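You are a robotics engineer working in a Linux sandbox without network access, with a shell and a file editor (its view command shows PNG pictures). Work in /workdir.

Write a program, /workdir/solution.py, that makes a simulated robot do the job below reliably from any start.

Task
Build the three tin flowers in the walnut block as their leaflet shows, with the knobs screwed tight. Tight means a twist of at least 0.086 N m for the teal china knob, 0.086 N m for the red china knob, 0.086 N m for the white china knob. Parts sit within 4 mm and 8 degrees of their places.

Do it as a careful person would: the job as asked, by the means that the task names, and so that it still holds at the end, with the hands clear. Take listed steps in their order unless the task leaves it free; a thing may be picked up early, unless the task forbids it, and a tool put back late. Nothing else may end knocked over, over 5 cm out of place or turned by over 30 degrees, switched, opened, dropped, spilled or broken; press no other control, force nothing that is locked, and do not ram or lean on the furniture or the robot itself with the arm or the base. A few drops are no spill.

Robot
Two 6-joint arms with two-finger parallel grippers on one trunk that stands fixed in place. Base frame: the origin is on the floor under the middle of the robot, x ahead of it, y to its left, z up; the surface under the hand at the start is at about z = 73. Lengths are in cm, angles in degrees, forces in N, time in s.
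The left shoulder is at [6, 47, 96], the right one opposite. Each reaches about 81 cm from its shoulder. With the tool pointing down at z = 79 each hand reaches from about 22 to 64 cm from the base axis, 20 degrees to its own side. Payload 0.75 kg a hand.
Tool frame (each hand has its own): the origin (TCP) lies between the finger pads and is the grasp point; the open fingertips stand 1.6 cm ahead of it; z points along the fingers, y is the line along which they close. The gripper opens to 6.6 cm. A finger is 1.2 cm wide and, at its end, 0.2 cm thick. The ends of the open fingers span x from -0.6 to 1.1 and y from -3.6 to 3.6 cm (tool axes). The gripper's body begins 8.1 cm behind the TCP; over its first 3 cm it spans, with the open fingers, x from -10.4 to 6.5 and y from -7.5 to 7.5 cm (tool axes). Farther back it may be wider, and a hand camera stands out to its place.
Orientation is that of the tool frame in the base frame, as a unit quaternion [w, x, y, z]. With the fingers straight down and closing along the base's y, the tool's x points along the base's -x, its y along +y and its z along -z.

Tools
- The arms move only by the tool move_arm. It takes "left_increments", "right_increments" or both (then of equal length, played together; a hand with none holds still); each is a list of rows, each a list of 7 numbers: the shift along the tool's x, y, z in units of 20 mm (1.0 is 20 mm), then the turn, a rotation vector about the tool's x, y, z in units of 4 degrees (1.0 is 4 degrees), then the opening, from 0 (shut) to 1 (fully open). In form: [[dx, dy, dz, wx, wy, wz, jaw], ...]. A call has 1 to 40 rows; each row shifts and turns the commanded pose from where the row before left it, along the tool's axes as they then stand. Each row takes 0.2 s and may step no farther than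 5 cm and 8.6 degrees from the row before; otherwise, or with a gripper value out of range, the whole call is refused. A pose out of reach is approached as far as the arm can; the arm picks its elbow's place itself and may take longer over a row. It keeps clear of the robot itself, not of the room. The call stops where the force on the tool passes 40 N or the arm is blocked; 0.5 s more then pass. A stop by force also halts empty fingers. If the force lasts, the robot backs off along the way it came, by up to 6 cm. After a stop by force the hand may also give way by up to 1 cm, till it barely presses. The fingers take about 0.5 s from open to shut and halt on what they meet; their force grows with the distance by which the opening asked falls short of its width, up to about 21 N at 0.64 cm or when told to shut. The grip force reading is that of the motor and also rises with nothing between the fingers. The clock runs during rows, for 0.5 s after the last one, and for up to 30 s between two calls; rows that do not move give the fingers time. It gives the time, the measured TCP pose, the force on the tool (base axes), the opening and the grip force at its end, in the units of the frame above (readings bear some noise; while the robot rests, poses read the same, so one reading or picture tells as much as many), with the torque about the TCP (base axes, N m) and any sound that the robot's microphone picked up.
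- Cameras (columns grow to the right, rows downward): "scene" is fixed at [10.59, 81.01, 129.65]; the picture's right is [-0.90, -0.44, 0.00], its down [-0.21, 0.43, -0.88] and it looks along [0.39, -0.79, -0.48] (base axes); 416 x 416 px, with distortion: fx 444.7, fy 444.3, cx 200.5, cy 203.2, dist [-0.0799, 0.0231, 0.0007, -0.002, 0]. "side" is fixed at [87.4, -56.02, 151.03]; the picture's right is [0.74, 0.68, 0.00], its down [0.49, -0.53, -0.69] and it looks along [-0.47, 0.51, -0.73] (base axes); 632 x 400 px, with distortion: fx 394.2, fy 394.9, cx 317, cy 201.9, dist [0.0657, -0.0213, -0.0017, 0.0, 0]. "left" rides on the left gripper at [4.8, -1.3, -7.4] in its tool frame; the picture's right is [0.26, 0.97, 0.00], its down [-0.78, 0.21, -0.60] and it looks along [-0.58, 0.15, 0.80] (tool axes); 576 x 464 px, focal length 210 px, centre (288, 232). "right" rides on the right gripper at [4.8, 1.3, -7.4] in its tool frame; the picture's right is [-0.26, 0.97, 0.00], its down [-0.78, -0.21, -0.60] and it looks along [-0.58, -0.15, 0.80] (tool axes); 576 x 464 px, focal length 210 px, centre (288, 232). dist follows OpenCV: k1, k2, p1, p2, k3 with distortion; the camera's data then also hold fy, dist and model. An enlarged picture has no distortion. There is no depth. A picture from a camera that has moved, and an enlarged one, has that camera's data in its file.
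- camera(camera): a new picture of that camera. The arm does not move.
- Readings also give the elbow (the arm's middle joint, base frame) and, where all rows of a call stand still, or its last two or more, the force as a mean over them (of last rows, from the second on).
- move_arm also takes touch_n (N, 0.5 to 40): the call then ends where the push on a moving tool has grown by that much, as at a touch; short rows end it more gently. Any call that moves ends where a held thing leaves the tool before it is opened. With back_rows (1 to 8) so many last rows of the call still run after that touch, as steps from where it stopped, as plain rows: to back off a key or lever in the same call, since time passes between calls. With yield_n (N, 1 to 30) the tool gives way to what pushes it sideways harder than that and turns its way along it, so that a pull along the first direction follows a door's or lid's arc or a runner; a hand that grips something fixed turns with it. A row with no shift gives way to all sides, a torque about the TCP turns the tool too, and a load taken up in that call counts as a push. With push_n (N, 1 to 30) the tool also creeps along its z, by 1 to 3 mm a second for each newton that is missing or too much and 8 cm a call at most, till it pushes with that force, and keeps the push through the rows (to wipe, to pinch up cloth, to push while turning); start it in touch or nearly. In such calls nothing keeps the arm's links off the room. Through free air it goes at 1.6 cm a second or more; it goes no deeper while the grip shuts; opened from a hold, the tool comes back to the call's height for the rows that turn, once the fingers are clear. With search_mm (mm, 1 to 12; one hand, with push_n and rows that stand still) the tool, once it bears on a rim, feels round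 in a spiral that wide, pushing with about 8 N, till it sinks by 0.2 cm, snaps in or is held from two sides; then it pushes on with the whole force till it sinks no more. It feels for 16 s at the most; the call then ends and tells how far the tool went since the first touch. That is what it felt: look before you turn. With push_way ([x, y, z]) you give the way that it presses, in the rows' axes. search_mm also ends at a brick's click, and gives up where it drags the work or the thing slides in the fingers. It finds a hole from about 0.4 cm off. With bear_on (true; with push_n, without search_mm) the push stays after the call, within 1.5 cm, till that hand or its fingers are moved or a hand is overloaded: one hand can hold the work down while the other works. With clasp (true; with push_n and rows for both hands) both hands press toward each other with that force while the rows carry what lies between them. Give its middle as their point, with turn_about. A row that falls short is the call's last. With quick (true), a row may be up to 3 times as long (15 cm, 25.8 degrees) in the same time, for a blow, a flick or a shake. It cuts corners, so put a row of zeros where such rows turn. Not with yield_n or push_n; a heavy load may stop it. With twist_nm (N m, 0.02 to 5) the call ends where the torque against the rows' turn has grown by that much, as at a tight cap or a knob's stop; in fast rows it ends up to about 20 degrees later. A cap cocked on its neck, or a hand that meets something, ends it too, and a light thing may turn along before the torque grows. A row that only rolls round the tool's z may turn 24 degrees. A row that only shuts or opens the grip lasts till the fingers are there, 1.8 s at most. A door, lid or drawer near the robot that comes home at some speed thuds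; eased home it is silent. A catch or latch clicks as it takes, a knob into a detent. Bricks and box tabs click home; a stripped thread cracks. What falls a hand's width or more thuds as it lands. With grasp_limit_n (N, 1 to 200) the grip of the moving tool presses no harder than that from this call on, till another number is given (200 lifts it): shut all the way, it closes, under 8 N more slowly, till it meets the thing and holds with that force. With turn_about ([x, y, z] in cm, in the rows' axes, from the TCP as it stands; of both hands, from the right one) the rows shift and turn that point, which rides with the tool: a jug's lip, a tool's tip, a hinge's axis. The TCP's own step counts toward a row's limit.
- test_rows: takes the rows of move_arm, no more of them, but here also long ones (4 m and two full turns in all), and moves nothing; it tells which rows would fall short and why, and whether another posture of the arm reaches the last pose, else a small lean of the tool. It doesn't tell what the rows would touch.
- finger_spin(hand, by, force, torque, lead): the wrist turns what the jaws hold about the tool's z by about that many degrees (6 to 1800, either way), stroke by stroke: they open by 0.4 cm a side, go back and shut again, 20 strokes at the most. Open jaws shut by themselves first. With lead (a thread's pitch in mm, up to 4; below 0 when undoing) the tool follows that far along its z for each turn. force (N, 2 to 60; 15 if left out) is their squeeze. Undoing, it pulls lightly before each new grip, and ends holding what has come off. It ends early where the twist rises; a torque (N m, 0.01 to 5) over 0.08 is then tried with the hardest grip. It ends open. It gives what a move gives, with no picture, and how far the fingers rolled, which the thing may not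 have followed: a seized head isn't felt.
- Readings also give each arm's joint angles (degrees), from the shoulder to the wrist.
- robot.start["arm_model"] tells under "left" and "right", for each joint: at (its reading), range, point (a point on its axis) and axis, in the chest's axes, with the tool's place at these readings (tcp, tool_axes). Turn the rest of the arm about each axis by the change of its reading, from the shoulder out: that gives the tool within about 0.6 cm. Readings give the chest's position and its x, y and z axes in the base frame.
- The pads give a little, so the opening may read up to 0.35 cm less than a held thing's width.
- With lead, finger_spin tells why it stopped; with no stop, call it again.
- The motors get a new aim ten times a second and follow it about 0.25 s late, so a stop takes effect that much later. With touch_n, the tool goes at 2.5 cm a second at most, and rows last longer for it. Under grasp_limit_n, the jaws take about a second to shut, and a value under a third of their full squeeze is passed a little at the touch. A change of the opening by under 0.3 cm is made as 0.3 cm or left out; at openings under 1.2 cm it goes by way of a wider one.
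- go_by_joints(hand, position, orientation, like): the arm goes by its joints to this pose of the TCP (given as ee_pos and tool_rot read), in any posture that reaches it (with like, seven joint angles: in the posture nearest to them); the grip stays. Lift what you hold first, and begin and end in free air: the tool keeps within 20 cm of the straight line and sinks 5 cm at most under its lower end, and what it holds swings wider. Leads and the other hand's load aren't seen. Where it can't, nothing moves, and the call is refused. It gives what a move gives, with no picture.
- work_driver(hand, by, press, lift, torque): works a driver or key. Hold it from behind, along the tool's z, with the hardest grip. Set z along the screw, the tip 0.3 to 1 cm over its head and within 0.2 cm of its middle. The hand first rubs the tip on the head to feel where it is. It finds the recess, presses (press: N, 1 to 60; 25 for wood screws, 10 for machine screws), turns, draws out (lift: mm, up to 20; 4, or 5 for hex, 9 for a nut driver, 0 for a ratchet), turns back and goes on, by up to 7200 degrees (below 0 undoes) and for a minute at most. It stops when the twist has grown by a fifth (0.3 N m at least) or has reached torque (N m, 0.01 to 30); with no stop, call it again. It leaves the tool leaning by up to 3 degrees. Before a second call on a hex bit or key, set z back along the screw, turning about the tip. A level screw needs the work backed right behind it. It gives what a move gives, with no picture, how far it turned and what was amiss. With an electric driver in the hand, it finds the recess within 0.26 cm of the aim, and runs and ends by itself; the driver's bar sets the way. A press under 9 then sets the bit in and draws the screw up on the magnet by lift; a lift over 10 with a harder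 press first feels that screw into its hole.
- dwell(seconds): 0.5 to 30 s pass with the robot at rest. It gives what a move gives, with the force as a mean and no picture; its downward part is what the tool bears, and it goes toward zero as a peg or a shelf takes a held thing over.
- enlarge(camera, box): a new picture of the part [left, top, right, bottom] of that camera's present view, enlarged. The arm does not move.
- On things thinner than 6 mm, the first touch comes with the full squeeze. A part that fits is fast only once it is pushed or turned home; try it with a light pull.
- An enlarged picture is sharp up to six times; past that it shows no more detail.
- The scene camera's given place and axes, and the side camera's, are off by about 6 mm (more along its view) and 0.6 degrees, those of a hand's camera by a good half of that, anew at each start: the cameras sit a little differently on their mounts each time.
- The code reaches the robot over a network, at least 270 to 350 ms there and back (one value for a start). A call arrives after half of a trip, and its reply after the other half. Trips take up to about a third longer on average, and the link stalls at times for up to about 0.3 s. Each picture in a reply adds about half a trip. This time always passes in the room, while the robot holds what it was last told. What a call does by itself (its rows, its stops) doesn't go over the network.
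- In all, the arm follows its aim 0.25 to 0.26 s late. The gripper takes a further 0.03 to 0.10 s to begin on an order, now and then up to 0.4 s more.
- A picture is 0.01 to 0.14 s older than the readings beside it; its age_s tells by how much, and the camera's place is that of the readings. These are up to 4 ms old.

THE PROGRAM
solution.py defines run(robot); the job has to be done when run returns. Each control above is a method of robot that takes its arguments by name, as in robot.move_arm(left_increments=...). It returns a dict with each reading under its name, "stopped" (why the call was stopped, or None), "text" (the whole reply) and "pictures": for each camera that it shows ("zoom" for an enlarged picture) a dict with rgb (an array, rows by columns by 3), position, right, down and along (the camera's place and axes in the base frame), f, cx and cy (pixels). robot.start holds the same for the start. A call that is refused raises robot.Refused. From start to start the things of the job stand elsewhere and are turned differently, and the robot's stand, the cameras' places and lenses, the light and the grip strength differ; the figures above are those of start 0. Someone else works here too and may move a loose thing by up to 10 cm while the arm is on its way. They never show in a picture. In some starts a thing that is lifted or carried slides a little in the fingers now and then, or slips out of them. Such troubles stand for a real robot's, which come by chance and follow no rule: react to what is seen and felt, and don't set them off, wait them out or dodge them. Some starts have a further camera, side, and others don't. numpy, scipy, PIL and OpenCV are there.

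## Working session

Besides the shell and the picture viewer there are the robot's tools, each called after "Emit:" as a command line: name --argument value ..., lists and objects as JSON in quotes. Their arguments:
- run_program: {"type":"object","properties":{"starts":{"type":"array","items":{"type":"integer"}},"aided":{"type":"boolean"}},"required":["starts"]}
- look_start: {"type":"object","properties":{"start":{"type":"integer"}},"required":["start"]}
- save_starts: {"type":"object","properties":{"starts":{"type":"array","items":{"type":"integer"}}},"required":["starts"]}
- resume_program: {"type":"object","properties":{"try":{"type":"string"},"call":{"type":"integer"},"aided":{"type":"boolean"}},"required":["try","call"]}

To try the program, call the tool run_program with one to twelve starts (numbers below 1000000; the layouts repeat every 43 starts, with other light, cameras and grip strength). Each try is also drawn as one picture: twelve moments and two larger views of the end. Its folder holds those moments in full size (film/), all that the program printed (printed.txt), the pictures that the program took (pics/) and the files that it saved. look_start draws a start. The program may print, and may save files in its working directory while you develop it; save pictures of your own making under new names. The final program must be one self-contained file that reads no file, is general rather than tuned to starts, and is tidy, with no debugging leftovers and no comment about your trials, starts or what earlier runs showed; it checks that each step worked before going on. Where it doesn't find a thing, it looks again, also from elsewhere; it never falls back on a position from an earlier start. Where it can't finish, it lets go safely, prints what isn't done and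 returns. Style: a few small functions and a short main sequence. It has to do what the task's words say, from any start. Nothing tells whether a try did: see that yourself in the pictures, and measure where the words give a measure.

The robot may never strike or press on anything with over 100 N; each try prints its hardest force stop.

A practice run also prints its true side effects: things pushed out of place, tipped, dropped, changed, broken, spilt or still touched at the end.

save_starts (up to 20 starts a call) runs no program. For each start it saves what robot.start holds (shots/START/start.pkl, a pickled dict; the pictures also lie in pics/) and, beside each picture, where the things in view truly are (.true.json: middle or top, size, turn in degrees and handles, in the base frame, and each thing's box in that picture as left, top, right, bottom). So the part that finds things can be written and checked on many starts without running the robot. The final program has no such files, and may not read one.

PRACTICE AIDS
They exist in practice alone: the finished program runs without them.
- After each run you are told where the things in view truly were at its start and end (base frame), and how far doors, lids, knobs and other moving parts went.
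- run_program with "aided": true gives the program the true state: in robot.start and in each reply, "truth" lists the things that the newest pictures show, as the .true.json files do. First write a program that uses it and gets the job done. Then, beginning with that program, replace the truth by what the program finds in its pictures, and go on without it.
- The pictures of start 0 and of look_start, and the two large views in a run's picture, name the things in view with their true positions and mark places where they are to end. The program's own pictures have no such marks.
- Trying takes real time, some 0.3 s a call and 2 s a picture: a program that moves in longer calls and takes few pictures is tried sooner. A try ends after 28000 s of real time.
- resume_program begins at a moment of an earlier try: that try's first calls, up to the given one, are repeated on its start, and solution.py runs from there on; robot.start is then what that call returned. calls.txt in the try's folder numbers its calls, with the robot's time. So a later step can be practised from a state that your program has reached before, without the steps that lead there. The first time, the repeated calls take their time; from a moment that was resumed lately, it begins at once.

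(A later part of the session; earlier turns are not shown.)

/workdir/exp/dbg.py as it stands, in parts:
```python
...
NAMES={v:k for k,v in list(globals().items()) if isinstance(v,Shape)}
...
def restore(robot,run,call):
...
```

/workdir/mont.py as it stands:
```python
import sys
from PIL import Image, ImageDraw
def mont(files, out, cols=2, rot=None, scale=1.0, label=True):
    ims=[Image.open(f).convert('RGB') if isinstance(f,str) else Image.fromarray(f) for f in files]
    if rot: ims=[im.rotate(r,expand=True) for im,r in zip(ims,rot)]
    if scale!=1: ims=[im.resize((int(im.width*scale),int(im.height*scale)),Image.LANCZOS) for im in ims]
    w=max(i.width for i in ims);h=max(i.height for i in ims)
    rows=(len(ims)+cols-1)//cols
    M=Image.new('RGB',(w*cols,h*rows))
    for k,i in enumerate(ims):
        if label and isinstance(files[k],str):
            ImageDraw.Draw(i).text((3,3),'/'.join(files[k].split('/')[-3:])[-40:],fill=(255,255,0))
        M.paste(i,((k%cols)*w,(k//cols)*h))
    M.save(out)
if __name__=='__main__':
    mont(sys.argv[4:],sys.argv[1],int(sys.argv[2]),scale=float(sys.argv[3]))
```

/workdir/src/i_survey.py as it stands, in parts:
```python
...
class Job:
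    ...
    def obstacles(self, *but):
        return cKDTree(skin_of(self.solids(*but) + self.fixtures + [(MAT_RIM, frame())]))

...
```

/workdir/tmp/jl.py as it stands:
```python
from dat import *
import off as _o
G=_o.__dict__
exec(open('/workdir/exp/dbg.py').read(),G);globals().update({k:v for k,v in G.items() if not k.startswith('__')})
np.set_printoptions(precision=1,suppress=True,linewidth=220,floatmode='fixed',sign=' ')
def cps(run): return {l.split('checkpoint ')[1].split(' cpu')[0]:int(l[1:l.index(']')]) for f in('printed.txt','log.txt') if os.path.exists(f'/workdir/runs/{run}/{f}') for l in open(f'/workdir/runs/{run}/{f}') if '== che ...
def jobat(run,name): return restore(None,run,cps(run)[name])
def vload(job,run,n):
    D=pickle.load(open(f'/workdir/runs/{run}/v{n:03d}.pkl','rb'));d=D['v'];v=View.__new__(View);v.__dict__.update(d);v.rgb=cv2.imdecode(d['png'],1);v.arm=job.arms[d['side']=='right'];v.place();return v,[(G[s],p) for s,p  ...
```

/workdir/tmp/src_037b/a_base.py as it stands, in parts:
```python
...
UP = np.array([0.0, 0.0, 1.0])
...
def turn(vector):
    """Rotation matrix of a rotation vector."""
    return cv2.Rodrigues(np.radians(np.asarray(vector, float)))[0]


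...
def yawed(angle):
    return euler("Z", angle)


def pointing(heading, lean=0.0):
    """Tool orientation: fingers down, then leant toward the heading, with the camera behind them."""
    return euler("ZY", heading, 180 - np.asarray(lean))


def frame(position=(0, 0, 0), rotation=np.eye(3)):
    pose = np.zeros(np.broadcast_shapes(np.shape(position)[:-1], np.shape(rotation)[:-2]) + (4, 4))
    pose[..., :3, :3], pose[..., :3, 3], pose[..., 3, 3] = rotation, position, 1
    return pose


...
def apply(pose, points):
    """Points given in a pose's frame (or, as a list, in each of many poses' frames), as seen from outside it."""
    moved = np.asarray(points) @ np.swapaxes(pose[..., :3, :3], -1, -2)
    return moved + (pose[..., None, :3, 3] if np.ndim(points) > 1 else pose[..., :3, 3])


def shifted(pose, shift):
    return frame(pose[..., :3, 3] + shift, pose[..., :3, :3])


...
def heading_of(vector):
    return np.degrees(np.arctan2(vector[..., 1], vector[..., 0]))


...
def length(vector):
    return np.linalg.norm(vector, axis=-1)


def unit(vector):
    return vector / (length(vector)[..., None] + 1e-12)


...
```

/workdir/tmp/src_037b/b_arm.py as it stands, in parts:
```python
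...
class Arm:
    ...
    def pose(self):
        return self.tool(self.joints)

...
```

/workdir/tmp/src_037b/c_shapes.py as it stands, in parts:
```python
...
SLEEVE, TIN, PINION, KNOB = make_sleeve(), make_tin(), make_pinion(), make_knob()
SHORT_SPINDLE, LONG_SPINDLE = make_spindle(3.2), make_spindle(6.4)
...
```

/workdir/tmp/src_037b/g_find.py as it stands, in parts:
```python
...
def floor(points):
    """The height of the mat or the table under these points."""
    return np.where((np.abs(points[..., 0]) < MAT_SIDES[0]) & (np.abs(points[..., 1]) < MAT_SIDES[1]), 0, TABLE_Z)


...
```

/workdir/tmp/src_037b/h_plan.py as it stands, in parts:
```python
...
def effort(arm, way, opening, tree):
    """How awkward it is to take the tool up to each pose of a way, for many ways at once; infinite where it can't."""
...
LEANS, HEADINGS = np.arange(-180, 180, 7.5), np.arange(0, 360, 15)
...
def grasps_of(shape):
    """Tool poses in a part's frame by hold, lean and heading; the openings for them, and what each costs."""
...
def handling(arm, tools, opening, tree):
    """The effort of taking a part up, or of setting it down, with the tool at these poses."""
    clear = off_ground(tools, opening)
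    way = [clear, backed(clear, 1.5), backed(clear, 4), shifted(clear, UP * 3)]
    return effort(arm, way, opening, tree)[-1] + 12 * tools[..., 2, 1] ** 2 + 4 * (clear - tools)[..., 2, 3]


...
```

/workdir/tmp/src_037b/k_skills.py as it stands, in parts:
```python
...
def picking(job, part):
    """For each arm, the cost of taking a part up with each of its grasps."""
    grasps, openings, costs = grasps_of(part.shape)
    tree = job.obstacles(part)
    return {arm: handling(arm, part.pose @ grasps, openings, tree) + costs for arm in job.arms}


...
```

View /workdir/tmp/a.png

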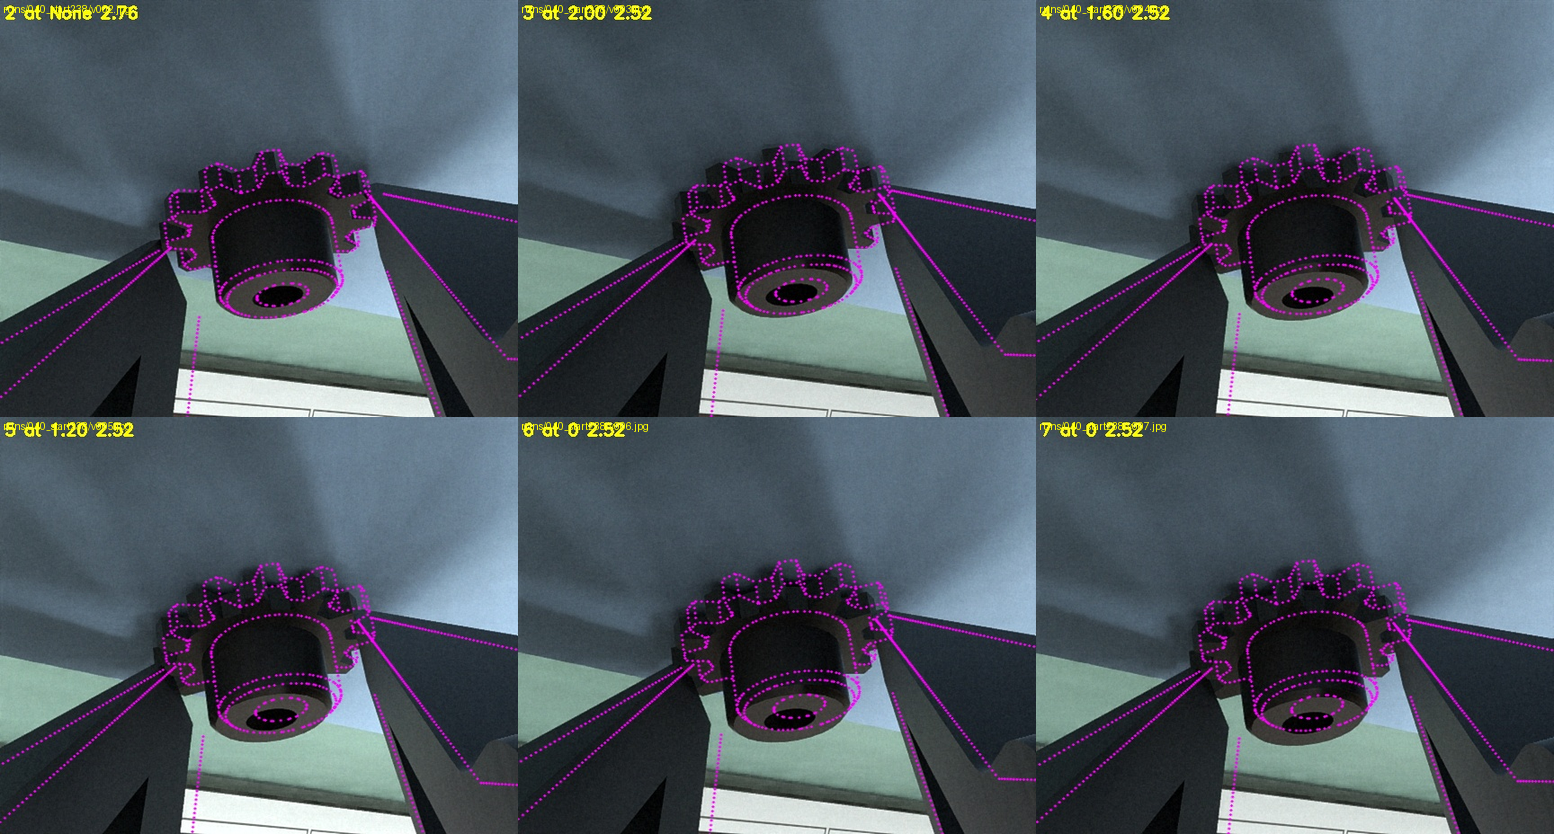

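```bash
cd /workdir/tmp; cat dat.py off.py | head -40; cat > reach.py <<'EOF'
from jl import *
job=restore(None,'037_start230',451);arm=job.arms[1];sh=apply(arm.base,arm.shoulder);print(sh)
tree=cKDTree([[99,99,99]])
def table(shape):
    g,o,c=grasps_of(shape);k=np.abs(LEANS-22)<32
    print(NAMES[shape],LEANS[k]);print(c.min(2)[:,k]);print(np.median(c,2)[:,k])
def reach(shape,tilt=0,z=-1.2):
    g,o,c=grasps_of(shape);out=[]
    for d in np.arange(62,76,1.):
        cs=[]
        for yaw in(0,30,60,90,135,180):
            P=frame([0,0,0],yawed(yaw)@turn([0,tilt,0]));P=shifted(P,-apply(P,shape.middle))
            P=shifted(P,[sh[0]+d,sh[1],0]);P=shifted(P,UP*(floor(P[:3,3])-apply(P,shape.corners)[:,2].min()))
            cs.append((handling(arm,P@g,o,tree)+c).min())
        out.append(f'{d:.0f}:{min(cs):.0f}/{max(cs):.0f}')
    print(NAMES[shape],tilt,' '.join(out))
if __name__=='__main__':
    table(PINION)
    G['HOLDS'][PINION]=[(1.05,1.6,0),(1.22,1.6,0.5),(0.3,2.75,8)];grasps_of.cache_clear();table(PINION)
    for s,t in((PINION,0),(PINION,180),(SLEEVE,0),(SLEEVE,180),(TIN,0),(TIN,180),(KNOB,0),(KNOB,180),(SHORT_SPINDLE,0),(SHORT_SPINDLE,90),(LONG_SPINDLE,0),(LONG_SPINDLE,90)): reach(s,t)
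EOF
export OMP_NUM_THREADS=1; time python3 reach.py
```

```text
from off import *
SH={'walnut block':BLOCK,'middle stem':MIDDLE_STEM,'tall stem':TALL_STEM,'short stem':SHORT_STEM,'leaf sleeve':SLEEVE,'short green spindle':SHORT_SPINDLE,'long green spindle':LONG_SPINDLE,'copper tart tin':TIN,'silver tart tin':TIN,'brass tart tin':TIN,'dark pinion':PINION,'teal china knob':KNOB}
NM={v:k for k,v in dict(block=BLOCK,sleeve=SLEEVE,shortsp=SHORT_SPINDLE,longsp=LONG_SPINDLE,tin=TIN,pinion=PINION,knob=KNOB,stem1=SHORT_STEM,stem2=MIDDLE_STEM,stem3=TALL_STEM).items()}
def mtruth(s):
    T=json.load(open(f'/workdir/shots/{s%43}/pics/000_scene.true.json'))['things'];t=[t for t in T if t['name']=='tall stem'][0]
    G=frame([12,24.5,0])@inverse(frame([*t['centre'][:2],MAT_LEVEL],yawed(t['yaw']+90)))
    for t in T: t['c']=apply(G,t['centre']);t['y']=t['yaw']+heading_of(G[:3,0])
    return T
def data(run):
    D=pickle.load(open(f'/workdir/runs/{run}/data.pkl','rb'));arms=[]
    for d in D['arms']: a=Arm.__new__(Arm);a.__dict__.update(d);arms.append(a)
    def mk(d):
        v=View.__new__(View);v.__dict__.update(d);v.rgb=cv2.imdecode(d['png'],1);v.arm=arms[d['side']=='right'];del v.png;v.place();return v
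    return arms,[mk(d) for d in D['wide']],[mk(d) for d in D['close']],D,mtruth(int(run.split('start')[1]))
def draw(v,items,text='',gain=1.2):
    im=np.clip(v.rgb*float(gain),0,255).astype('u1')
    for shape,pose,col in items:
        p=v.project(apply(pose,shape.edges(apply(inverse(pose),v.pose[:3,3]))[0]))
        for x,y in p: cv2.circle(im,(int(round(x*16)),int(round(y*16))),16,col,-1,cv2.LINE_AA,4)
    cv2.putText(im,text,(5,20),0,.7,(255,255,0),2);return im
import sys,glob,pickle,json,time; sys.path.insert(0,'/workdir')
from mont import mont
for f in sorted(glob.glob('/workdir/src/[a-y]_*.py')): exec(compile(open(f).read(),f,'exec'))
np.set_printoptions(precision=2,suppress=True,linewidth=220,floatmode='fixed',sign=' ')
class Fake: pass
def load(run):
    D=pickle.load(open(run+'/survey.pkl','rb'));R=Fake();R.start=D['start']
    arms=[Arm(R,'left'),Arm(R,'right')];views=[]
    for e in D['log']:
        a=arms[e['side']=='right'];a.read(e['r']);views.append(View(a,e['pic']))
    for a in arms: a.cast=mat_colour([v.rgb for v in views if v.arm is a])
    return arms,views
def truth(run):
    s=int(run.split('start')[1])%43
    return json.load(open(f'/workdir/shots/{s}/pics/000_scene.true.json'))['things']
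def outline(im,mask,col=(255,0,0)):
    cs,_=cv2.findContours(mask.astype('u1'),cv2.RETR_LIST,cv2.CHAIN_APPROX_NONE);cv2.drawContours(im,cs,-1,col,1);return im
[-43.6 -41.8  21.8]
PINION [-7.5  0.0  7.5 15.0 22.5 30.0 37.5 45.0 52.5]
[[ 1.9  1.5  1.3  1.5  3.1  2.8  2.9  2.5  4.0]
 [ 8.0  8.0  8.0  8.0  8.0  8.0  8.0  8.0  8.0]]
[[ 2.2  1.6  1.9  2.5  3.3  inf  inf  inf  4.0]
 [ 8.0  8.0  8.0  8.0  8.0  8.0  8.0  8.0  8.0]]
PINION [-7.5  0.0  7.5 15.0 22.5 30.0 37.5 45.0 52.5]
[[ 1.9  1.5  1.3  1.5  3.1  2.8  2.9  2.5  4.0]
 [ 0.6  0.5  0.5  0.6  1.1  1.0  1.2  1.3  1.7]
 [ 8.0  8.0  8.0  8.0  8.0  8.0  8.0  8.0  8.0]]
[[ 2.2  1.6  1.9  2.5  3.3  inf  inf  inf  4.0]
 [ 0.7  0.5  0.6  0.8  1.1  1.4  1.6  1.6  1.9]
 [ 8.0  8.0  8.0  8.0  8.0  8.0  8.0  8.0  8.0]]
PINION 0 62:1/1 63:2/2 64:2/2 65:2/2 66:2/2 67:2/3 68:3/3 69:3/3 70:4/4 71:5/5 72:inf/inf 73:inf/inf 74:inf/inf 75:inf/inf
PINION 180 62:9/9 63:9/9 64:9/9 65:9/9 66:9/9 67:10/10 68:10/10 69:10/10 70:11/11 71:12/12 72:inf/inf 73:inf/inf 74:inf/inf 75:inf/inf
SLEEVE 0 62:0/2 63:0/2 64:1/2 65:1/3 66:1/4 67:1/4 68:2/5 69:2/6 70:3/6 71:3/8 72:4/10 73:inf/inf 74:inf/inf 75:inf/inf
SLEEVE 180 62:3/inf 63:3/inf 64:3/inf 65:3/inf 66:4/inf 67:4/inf 68:4/inf 69:5/inf 70:6/inf 71:inf/inf 72:inf/inf 73:inf/inf 74:inf/inf 75:inf/inf
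TIN 0 62:0/0 63:1/1 64:1/1 65:1/1 66:1/1 67:2/2 68:2/2 69:2/2 70:3/3 71:4/4 72:inf/inf 73:inf/inf 74:inf/inf 75:inf/inf
TIN 180 62:3/3 63:3/3 64:3/3 65:3/3 66:4/4 67:4/4 68:4/4 69:5/5 70:5/5 71:inf/inf 72:inf/inf 73:inf/inf 74:inf/inf 75:inf/inf
KNOB 0 62:0/0 63:0/0 64:1/1 65:1/1 66:1/1 67:1/1 68:2/2 69:2/2 70:2/2 71:3/3 72:inf/inf 73:inf/inf 74:inf/inf 75:inf/inf
KNOB 180 62:1/1 63:1/1 64:1/1 65:1/1 66:1/1 67:2/2 68:2/2 69:3/3 70:3/3 71:4/4 72:inf/inf 73:inf/inf 74:inf/inf 75:inf/inf
SHORT_SPINDLE 0 62:0/0 63:0/0 64:1/1 65:1/1 66:1/1 67:1/1 68:1/1 69:2/2 70:2/2 71:3/3 72:4/4 73:inf/inf 74:inf/inf 75:inf/inf
SHORT_SPINDLE 90 62:0/2 63:1/3 64:1/4 65:1/6 66:1/6 67:1/7 68:2/7 69:2/13 70:2/13 71:3/inf 72:6/inf 73:inf/inf 74:inf/inf 75:inf/inf
LONG_SPINDLE 0 62:0/0 63:0/0 64:0/0 65:1/1 66:1/1 67:1/1 68:1/1 69:1/1 70:2/2 71:2/2 72:3/3 73:3/3 74:4/4 75:inf/inf
LONG_SPINDLE 90 62:0/3 63:0/3 64:1/4 65:1/6 66:1/6 67:1/7 68:1/8 69:1/12 70:2/13 71:2/inf 72:3/inf 73:5/inf 74:inf/inf 75:inf/inf
real	0m53.848s
user	0m46.178s
sys	0m5.928s
```

```bash
cd /workdir; grep -h -c "" runs/03[0-7]*/log.txt | wc -l; grep "TROUBLE" runs/02[5-9]*/log.txt runs/03[0-7]*/log.txt | grep -v "is not where it was (" | sed 's/((.*//' | cut -c6-170 | awk '{k=$0; sub(/\[[0-9]+\]/,"",k); if(k!=p) print; p=k}'; cat src/g_find.py
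```

```text
55
027_start0/log.txt:[390] TROUBLE the middle flower's spindle is not on its seat 
027_start0/log.txt:[541] TROUBLE the middle flower's spindle is not in sight 
027_start10/log.txt:[177] TROUBLE stopped in row 10 (right hand): the held thing left the tool; the commanded pose is now the measured one 
027_start10/log.txt:[324] TROUBLE the fingertips missed the block's holes 
027_start10/log.txt:[471] TROUBLE stopped in row 10 (right hand): the held thing left the tool; the commanded pose is now the measured one 
027_start10/log.txt:[618] TROUBLE the fingertips missed the block's holes 
027_start10/log.txt:[761] TROUBLE stopped in row 9 (right hand): the held thing left the tool; the commanded pose is now the measured one 
027_start12/log.txt:[351] TROUBLE the tall flower's leaf sleeve does not go on 
027_start14/log.txt:[491] TROUBLE stopped in row 5 (right hand): the held thing left the tool; the commanded pose is now the measured one 
027_start19/log.txt:[207] TROUBLE the fingertips missed the block's holes 
027_start19/log.txt:[685] TROUBLE stopped in row 1 (right hand): the force on the tool passed its limit at 40 N (the readings are from after the stop); the commanded
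027_start19/log.txt:[958] TROUBLE the hand does not get to its place 
027_start19/log.txt:[1073] TROUBLE the middle stem is not where it should be 
027_start19/log.txt:[1230] TROUBLE the teal knob does not go on 
027_start19/log.txt:[1365] TROUBLE the hand does not get to its place 
027_start19/log.txt:[1496] TROUBLE the teal knob is not on its seat 
027_start2/log.txt:[630] TROUBLE stopped in row 4 (right hand): the force on the tool passed its limit at 40 N (the readings are from after the stop); the commanded 
027_start20/log.txt:[630] TROUBLE the white knob is not screwed down 
027_start4/log.txt:[549] TROUBLE no arm gets there without touching something 
027_start6/log.txt:[202] TROUBLE the hand does not get to its place 
027_start6/log.txt:[635] TROUBLE stopped in row 1 (right hand): the force on the tool passed its limit at 40 N (the readings are from after the stop); the commanded 
027_start6/log.txt:[748] TROUBLE the tall flower's pinion is not where it should be 
027_start7/log.txt:[192] TROUBLE stopped in row 8 (right hand): the held thing left the tool; the commanded pose is now the measured one 
027_start7/log.txt:[343] TROUBLE the fingertips missed the block's holes 
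027_start7/log.txt:[498] TROUBLE stopped in row 7 (right hand): the held thing left the tool; the commanded pose is now the measured one 
027_start7/log.txt:[649] TROUBLE the fingertips missed the block's holes 
027_start7/log.txt:[802] TROUBLE stopped in row 9 (right hand): the held thing left the tool; the commanded pose is now the measured one 
030_start43/log.txt:[394] TROUBLE the fingers did not close on the part as they should 
030_start44/log.txt:[542] TROUBLE the white knob does not go on 
030_start48/log.txt:[390] TROUBLE the short stem does not go on 
030_start50/log.txt:[301] TROUBLE the middle stem does not go on 
030_start50/log.txt:[447] TROUBLE the middle stem is not in sight 
030_start53/log.txt:[178] TROUBLE the block is not where it should be 
030_start60/log.txt:[482] TROUBLE the fingers did not close on the part as they should 
030_start62/log.txt:[294] TROUBLE the tall stem is not on its seat 
030_start62/log.txt:[434] TROUBLE the tall stem is not in sight () 
030_start65/log.txt:[610] TROUBLE the fingers did not close on the part as they should 
030_start66/log.txt:[338] TROUBLE the block is not where it should be 
030_start69/log.txt:[325] TROUBLE the block does not get to its place 
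030_start69/log.txt:[600] TROUBLE stopped in row 5 (left hand): the held thing left the tool; the commanded pose is now the measured one 
030_start69/log.txt:[744] TROUBLE the middle stem is not in sight () 
034_start112/log.txt:[191] TROUBLE stopped in row 3 (left hand): the force on the tool passed its limit at 40 N (the readings are from after the stop); the commanded
035_start107/log.txt:[528] TROUBLE the fingers did not close on the part as they should 
035_start155/log.txt:[180] TROUBLE no arm gets there without touching something 
035_start155/log.txt:[327] TROUBLE the block is not where it should be 
035_start155/log.txt:[960] TROUBLE no arm gets there without touching something 
035_start155/log.txt:[1218] TROUBLE the white knob does not lie in the hand as it should 
035_start86/log.txt:[548] TROUBLE the fingers did not close on the part as they should 
036_start180/log.txt:[174] TROUBLE the block is not where it should be 
037_start225/log.txt:[496] TROUBLE the fingers did not close on the part as they should 
037_start230/log.txt:[451] TROUBLE no arm gets there without touching something () 
037_start238/log.txt:[714] TROUBLE the fingers did not close on the part as they should 
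037_start238/log.txt:[809] TROUBLE no arm gets there without touching something 
037_start241/log.txt:[531] TROUBLE the hand does not get to its place 
037_start242/log.txt:[299] TROUBLE the hand does not get to its place 
037_start242/log.txt:[671] TROUBLE stopped in row 9 (right hand): the held thing left the tool; the commanded pose is now the measured one 
037_start242/log.txt:[983] TROUBLE the hand does not get to its place 


# ---------------------------------------------------------------- finding things

CELL = 0.4
GROUND = grid(np.arange(-19.8, 36, CELL), np.arange(-60, 48, CELL), [0])[:, :, 0]
AROUND = lathe([(3, -1), (1.5, 2)], np.arange(0, 360, 45)).reshape(-1, 3)


def floor(points):
    """The height of the mat or the table under these points."""
    return np.where((np.abs(points[..., 0]) < MAT_SIDES[0]) & (np.abs(points[..., 1]) < MAT_SIDES[1]), 0, TABLE_Z)


def skin_of(solids):
    return np.concatenate([apply(pose, shape.skin) for shape, pose in solids])


def room(spots, solids):
    """How far these spots are from the nearest of these solids, seen from above (10 at most)."""
    return np.minimum(cKDTree(skin_of(solids)[:, :2]).query(spots[..., :2], distance_upper_bound=10)[0], 10)


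def evidence(views, paint, points):
    """How far the views agree that these points are inside a thing of this paint (1) or in free air (-1)."""
    total, weight = np.zeros(points.shape[:-1]), np.full(points.shape[:-1], 2.0)
    outline = grid(*np.c_[points.reshape(-1, 3).min(0), points.reshape(-1, 3).max(0)]).reshape(-1, 3)
    for view in views:
        corners = view.project(outline)
        if np.all(corners.max(0) > 0) and np.all(corners.min(0) < view.size):
            column, row = np.moveaxis(np.clip(view.project(points) + 1.5, 0, view.size + 1).astype(int), -1, 0)
            votes = np.pad(view.votes(paint), 1)[row, column] * view.focal / length(points - view.pose[:3, 3])
            total, weight = total + votes, weight + np.abs(votes)
    return total / weight


def look_up(volume, corner, points):
    cells = np.clip(np.round((points - corner) / CELL).astype(int), 0, np.array(volume.shape) - 1)
    return volume[cells[..., 0], cells[..., 1], cells[..., 2]]


def find_leaflet(views):
    """The pose of the leaflet's stand, from the patch of table that it hides beyond the mat."""
    hidden = evidence(views, "any", GROUND[:, :, None] + UP * TABLE_Z)
    inside = np.array([(0.6, y, 0) for y in range(-20, 21)] + [(x, y, 0) for x in range(1, 6) for y in (-20.3, 20.3)])
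    outside = np.where(inside[:, :1] < 1, inside * [-1, 1, 1], inside * [1, 1.08, 1])
    spots, best = grid(np.arange(17, 33, CELL), np.arange(-15, 15, CELL), [TABLE_Z]).reshape(-1, 1, 3), []
    for rotation in map(yawed, range(-30, 31)):
        inner, outer = (look_up(hidden, GROUND[0, 0], spots + rim @ rotation.T).mean(1) for rim in (inside, outside))
        best.append((np.max(inner - outer), frame(spots[np.argmax(inner - outer), 0], rotation)))
    return max(best, key=lambda trial: trial[0])[1]


def painted(views, paint, spots):
    """The evidence of a paint just over these spots of the ground."""
    return np.max([evidence(views, paint, spots + UP * (floor(spots)[..., None] + z)) for z in (0.3, 0.9, 1.5)], 0)


def peak(strength):
    """The spot where a map of the ground is strongest; None if it is weak everywhere."""
    smooth = ndimage.gaussian_filter(strength, 0.7 / CELL) * (strength > 0.15)
    spot = GROUND.reshape(-1, 3)[smooth.argmax()]
    return spot + UP * (floor(spot) + 1) if smooth.max() > 0.15 else None


def peaks(strength):
    found = []
    while len(found) < 20 and (spot := peak(strength)) is not None:
        found.append(spot)
        strength = strength * (length(GROUND - spot) > 4)
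    return found


def best_views(views, points, count=3):
    """Views that show these points large, and from different sides."""
    rays = np.array([points.mean(0) - view.pose[:3, 3] for view in views])
    merits = np.array([view.shows(view.project(points)).mean() ** 3 * view.focal for view in views]) / length(rays)
    merits, chosen = merits * np.clip(-unit(rays)[:, 2] * 4 - 1.8, 0.1, 1), []
    while len(chosen) < count and merits.max() > 0.3:
        chosen.append(views[merits.argmax()])
        merits = merits * np.clip(length(unit(rays) - unit(rays[merits.argmax()])) / 0.7, 0, 1)
    return chosen


def misfit_map(view, paint, spot, others):
    """For each pixel, how badly a point of a thing of this paint near this spot would lie there."""
    votes, pixel = view.votes(paint), length(spot - view.pose[:3, 3]) / view.focal
    costs = 0
    for weight, mask in ((0.4, (votes > 0) > view.cover(others)), (0.6, votes > -1)):
        mask = cv2.morphologyEx(mask.astype(np.uint8), cv2.MORPH_CLOSE, np.ones((int(0.2 / pixel) | 1,) * 2))
        distance = cv2.distanceTransform(1 - mask, cv2.DIST_L2, 3) - cv2.distanceTransform(mask, cv2.DIST_L2, 3)
        costs = costs + weight * np.sqrt(np.clip(distance * pixel + 0.1, 0.03, 2))
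    return costs


def guess(shape, tilts, spots, views, maps):
    """The pose, on the ground near these spots and within these tilts, that keeps a shape inside its outlines best."""
    chance, count = np.random.default_rng(0), 1500
    trials = np.c_[chance.choice(spots[:, :2], count),
                   chance.uniform([0, tilts[0], 0], [360, tilts[1], 360], (count, 3))]
    for size in np.geomspace(0.7, 0.04, 16):
        rotations = euler("ZYZ", *trials.T[2:])
        points = (shape.corners - shape.middle) @ np.swapaxes(rotations, 1, 2) + (trials[:, :3] * [1, 1, 0])[:, None]
        lifts = (floor(points) - points[..., 2]).max(1)
        points[..., 2] += lifts[:, None]
        best = np.argsort(sum(sample(costs, view.project(points)).mean(1) for view, costs in zip(views, maps)))[:20]
        pose = frame([*trials[best[0], :2], lifts[best[0]]], rotations[best[0]]) @ frame(-shape.middle)
        steps = size * np.r_[0.7, 0.7, np.full(3, 70 / shape.radius)]
        trials = np.r_[trials[best], np.repeat(trials[best], 10, 0) + steps * chance.standard_normal((200, 5))]
        trials[:, 3] = trials[:, 3].clip(*tilts)
    return pose


def explained(views, paint, shape, pose, others):
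    """The area of its paint that a solid covers in the views, less that of the bare ground."""
    areas = []
    for view in views:
        ray = apply(inverse(view.pose) @ pose, shape.middle)
        covered = view.cover([(shape, pose)]) > view.cover(others)
        areas.append(np.sum(view.votes(paint) * covered) * ray[2] ** 3 / length(ray) / view.focal ** 2)
    return np.mean(areas)


def fit_lying(shape, pose, views, others, slack=0.15):
    """Fit a thing that lies on the ground, from more than one turn about its own axis."""
    angle, flat = min(6, 20 / shape.radius), abs(pose[2, 2]) > 0.999
    spread = [slack, slack, *((0.02, 0.3, 0.3) if flat else (0.1, angle, angle)), angle]
    spins = (0, 180 / shape.fold) if shape.fold > 4 else (0,)
    return best_fit(shape, pose @ frame(rotation=yawed(spins)), views, spread, others=others)


def fit_rolled_knob(pose, views, others):
    """A knob's outline is nearly a ball's, so try its edges at each way in which it can have rolled over."""
    middle = apply(pose, KNOB.middle) * [1, 1, 0]
    ways = euler("ZY", np.arange(0, 360, 30), [[55], [90]]).reshape(-1, 3, 3)
    starts = frame(middle + UP * (floor(middle) + 1.27), ways) @ frame(-KNOB.middle)
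    return best_fit(KNOB, starts, views, [0.15, 0.15, 0.1, 10, 10, 10], others=others)


def identify(views, paint, shapes, spots, spot, others):
    """Which of these shapes lies at a spot, and how; None if none does."""
    maps, trials = [misfit_map(view, paint, spot, others) for view in views], []
    for shape in dict.fromkeys(shapes):
        near = spots[length((spots - spot)[:, :2]) < shape.radius]
        for tilts in shape.rests:
            pose = guess(shape, tilts, near, views, maps)
            trials.append((explained(views, paint, shape, pose, others) * (0.93 if np.ptp(tilts) else 1), shape, pose))
    best, merit, best_share = None, 0, 0
    for area, shape, pose in sorted(trials, key=lambda trial: -trial[0]):
        if area > max(merit / 0.8, 0.7 * max(trial[0] for trial in trials)):
            pose, share = fit_lying(shape, pose, views, others)
            if area * share > merit and share > 0.3:
                best, merit, best_share = (shape, pose), area * share, share
    if best and best[0] is KNOB and best_share < 0.75:
        pose, share = fit_rolled_knob(best[1], views, others)
        best = (KNOB, pose) if share > best_share + 0.05 * (tilt_of(best[1]) < 5) else best
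    return best


def locate(views, paint, shapes, region, others):
    """Explain what the views show of a paint, in a region of the ground, by these shapes."""
    strength = painted(views, paint, GROUND).clip(0) * region
    spots, found, shapes = GROUND[strength > 0.15], [], list(shapes)
    for _ in range(len(shapes) + 3):
        spot = peak(strength)
        if spot is None or not shapes:
            break
        seen_in = best_views(views, spot + AROUND)
        solid = seen_in and identify(seen_in, paint, shapes, spots, spot, [
            other for other in others + found if room(spot, [other]) < 8])
        if solid:
            found.append(solid)
            shapes.remove(solid[0])
        strength[room(GROUND, [solid]) < 0.7 if solid else length(GROUND - spot * [1, 1, 0]) < 2.5] = 0
    return found


def countersink_down(views, shape, pose):
    """A lying spindle's pose, turned end for end if need be: the countersink at its foot catches the light."""
    def gleam(end):
        low = heading_of(-end[2, :3]) + np.linspace(-45, 45, 19)
        arcs = apply(end, lathe([(radius, 0) for radius in (0.34, 0.36, 0.38, 0.4, 0.54)], low))
        facing = [view for view in views if unit(end[:3, 3] - view.pose[:3, 3]) @ end[:3, 2] > 0.15]
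        tones = [sample(tones_of(view), view.project(arcs)).mean((1, 2)) for view in facing]
        note("   gleam", [tone[:-1].max() - tone[-1] for tone in tones])
        return sum(tone[:-1].max() - tone[-1] - 0.04 for tone in tones)

    return max(pose, pose @ frame(UP * shape.height, turn([180, 0, 0])), key=gleam)


def plate_in_front(views, block):
    """The block's pose, turned so that the brass plate is on its -y face."""
    def brass(pose):
        patch = apply(pose, grid(np.linspace(-3, 3, 13), [-3.8], [2.3, 2.65, 3.0]).reshape(-1, 3))
        facing = [view for view in views if unit(patch.mean(0) - view.pose[:3, 3]) @ pose[:3, 1] > 0.2]
        return evidence(facing, "brass", patch).mean()

    return max(block, block @ frame(rotation=yawed(180)), key=brass)
```

```bash
cd /workdir; for r in 030_start43 030_start60 030_start65 035_start107 035_start86; do grep -B4 "TROUBLE the fingers did not close" runs/$r/log.txt | grep "pick\| at \|width" | cut -c1-130 | tr '\n' ' '; echo; done; grep -h -A3 "\] pick .*pinion" runs/03[57]*/log.txt | grep "pick\| at \|width" | paste - - - | awk '{for(i=1;i<=NF;i++) if($i=="lean") l=$(i+1); print l, $NF}' | sort -n | awk '{k=($1<0?-$1:$1); n[k]++; if($2>2||$2<1) b[k]++} END{for(k in n) print k,n[k],b[k]+0}' | sort -n
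cd tmp; cat > rake.py <<'EOF'
from jl import *
for run,call in(('037_start230',451),('037_start238',809-8)):
    job=restore(None,run,call)
    for part in job.parts:
        if not part.mounted and min(c.min() for c in picking(job,part).values())>50:
            tree=job.obstacles(part);print(run,part.name,part.pose[:3,3],heading_of(part.pose[:3,0]),[length((part.pose[:3,3]-apply(a.base,a.shoulder))[:2]) for a in job.arms])
            skin=apply(part.pose,part.shape.corners);top=skin[skin[:,2]>skin[:,2].max()-0.1].mean(0)
            for a in job.arms:
                inward=unit((apply(a.base,a.shoulder)-top)*[1,1,0])
                for d in(-1,0,0.5,1,1.5,2,3):
                    tools=frame(top+inward*d,pointing(HEADINGS,np.arange(30,55,3.)[:,None]))@frame(-np.array([0.8,0,1.67]))
                    c=effort(a,[shifted(tools,UP*2),tools,shifted(tools,inward*4)],0.,tree)[-1]
                    p0=part.pose;part.pose=shifted(p0,inward*d);pc=picking(job,part)[a].min();part.pose=p0
                    print('  ',a.side,d,round(c.min(),1),np.unravel_index(c.argmin(),c.shape),'pick',round(pc,1))
EOF
export OMP_NUM_THREADS=1; python3 rake.py
```

```text
[384] pick tall flower's spindle left [14.72 41.22 -0.16] tilt 89.97 lean 52.50 az 120  [392]    at [0.01 0.03 0.05]  [394]    width 0.00  
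[473] pick tall flower's pinion right [10.92 -2.19 -0.01] tilt 0.02 lean 30.00 az 285  [480]    at [ 0.02  0.   -0.09]  [482]    width 0.00  
[604] pick middle flower's pinion right [  3.59 -33.82   0.  ] tilt 0.02 lean -15.00 az 195  [608]    at [-0.02  0.05 -0.2 ]  [610]    width 2.54  
[519] pick short flower's pinion right [-10.55 -40.38  -1.19] tilt 0.06 lean 7.50 az 60  [526]    at [ 0.05 -0.01 -0.1 ]  [528]    width 0.00  
[538] pick tall flower's pinion right [ 15.82 -13.34   0.02] tilt 0.03 lean 15.00 az 270  [546]    at [-0.28 -0.02 -0.38]  [548]    width 2.53  
0.00 3 3
7.50 54 43
15 3 2
15.00 24 20
22.50 1 1
30.00 3 3
37.50 1 1
037_start230 tall flower's leaf sleeve [24.1 25.4 -1.1] -178.6617525067884 [71.69688750104801, 95.40854097470373]
   left -1 inf (0, 0) pick inf
   left 0 inf (0, 0) pick inf
   left 0.5 inf (0, 0) pick inf
   left 1 3.2 (3, 23) pick 4.2
   left 1.5 2.6 (3, 23) pick 2.9
   left 2 2.7 (2, 23) pick 2.4
   left 3 1.8 (2, 22) pick 1.9
   right -1 inf (0, 0) pick inf
   right 0 inf (0, 0) pick inf
   right 0.5 inf (0, 0) pick inf
   right 1 inf (0, 0) pick inf
   right 1.5 inf (0, 0) pick inf
   right 2 inf (0, 0) pick inf
   right 3 inf (0, 0) pick inf
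037_start238 tall flower's pinion [20.0 -3.5 -0.1] 100.54909069394199 [74.22097012184481, 75.67802394959499]
   left -1 inf (0, 0) pick inf
   left 0 inf (0, 0) pick inf
   left 0.5 inf (0, 0) pick inf
   left 1 inf (0, 0) pick inf
   left 1.5 inf (0, 0) pick inf
   left 2 inf (0, 0) pick inf
   left 3 6.3 (7, 20) pick inf
   right -1 inf (0, 0) pick inf
   right 0 inf (0, 0) pick inf
   right 0.5 inf (0, 0) pick inf
   right 1 inf (0, 0) pick inf
   right 1.5 inf (0, 0) pick inf
   right 2 inf (0, 0) pick inf
   right 3 inf (0, 0) pick inf
```

```bash
cd /workdir; grep -B8 -A6 "held thing left" runs/030_start69/log.txt | cut -c1-170 | tail -22; echo; grep -B6 -A8 "held thing left" runs/027_start14/log.txt | cut -c1-170; echo; grep -h "held " runs/03[5-7]*/log.txt | grep -v TROUBLE | awk '{s=$0; sub(/.* d\[/,"",s); sub(/\].*/,"",s); n=split(s,a," "); d=sqrt(a[1]^2+a[2]^2+a[3]^2); if(d>0.45) print}' | cut -c1-140
```

```text
[589] == checkpoint short stem cpu 105 t 1035.7 
[589] fetch middle stem ((left True 0.09) (right True inf)) (0.00 0.09) 
[589] pick middle stem left [12.04 31.06 -0.  ] tilt 0.02 lean -7.50 az 270 
[592]    seen 0.81 d[ 0.12  0.04 -0.  ] r[-0.1  0.1 -0.2]  #69
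[595]    at [-0.02 -0.04  0.1 ] 
[597]    width 0.48 
[599]    held middle stem 0.77 d[-0.08 -0.17 -3.06] r[-0.9 -0.5 -1.1]  #70
[599]    seat 0.06 release 0.00 heading -174.61 
[600] TROUBLE stopped in row 5 (left hand): the held thing left the tool; the commanded pose is now the measured one ((left [-25.93  43.03  49.88  -2.72  84.63 150.37] 0.
[606]    sits middle stem 0.22 False  #71 #72
[744] surveyed block [-9.74  6.85 -0.01] -85.38 missing (middle stem) tilted () 
[744] TROUBLE the middle stem is not in sight () 
[881] surveyed block [-9.73  6.87 -0.01] -85.38 missing (middle stem) tilted () 
[881] TROUBLE the middle stem is not in sight () 
[1017] surveyed block [-9.73  6.85 -0.01] -85.41 missing (middle stem) tilted () 

[480] fetch middle flower's pinion ((left True inf) (right True 3.58) (right False 10.78) (right False 6.97)) (1.47 1.72) 
[480] fetch tall flower's pinion ((left True inf) (right True 4.03) (right False 11.16) (right False 7.72)) (1.47 1.72) 
[480] pick middle flower's pinion right [  4.08 -28.9    0.  ] tilt 0.00 lean 0.00 az 15 
[482]    seen 0.80 d[0.04 0.01 0.  ] r[-0.  -0.   0.4]  #79
[488]    at [0.03 0.04 0.03] 
[490]    width 1.47 
[491] TROUBLE stopped in row 5 (right hand): the held thing left the tool; the commanded pose is now the measured one ((right [  23.46   34.4    92.76   -0.1    53.48 -12
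[497]    sits middle flower's pinion 0.28 False  #80 #81
[604] surveyed block [-10.19  -2.85   0.  ] -88.67 missing () tilted ((tall flower's pinion 33)) 
[610] examine tall flower's pinion True 32.68 d[ 0.   -0.    0.01] r[  0.7   0.5 179.7]  #82 #83 #84
[610] fetch middle flower's pinion ((left True inf) (right True 3.57) (right False 10.80) (right False 6.96)) (1.47 1.72) 
[610] fetch tall flower's pinion ((left True inf) (right True 3.98) (right False 11.13) (right False 7.66)) (1.47 1.72) 
[610] pick middle flower's pinion right [  4.   -28.99   0.05] tilt 0.08 lean 0.00 az 15 
[613]    seen 0.82 d[-0.02  0.01  0.  ] r[-0.  0. -0.]  #85
[617]    at [0.04 0.03 0.01] 

[527]    held tall flower's pinion 0.87 d[0.55 0.09 0.02] r[ 3.1  1.3 -1.1]  #82
[960]    held white knob 0.77 d[ 0.57 -0.92  0.56] r[16.8 56.1 -0.8]  #90
```

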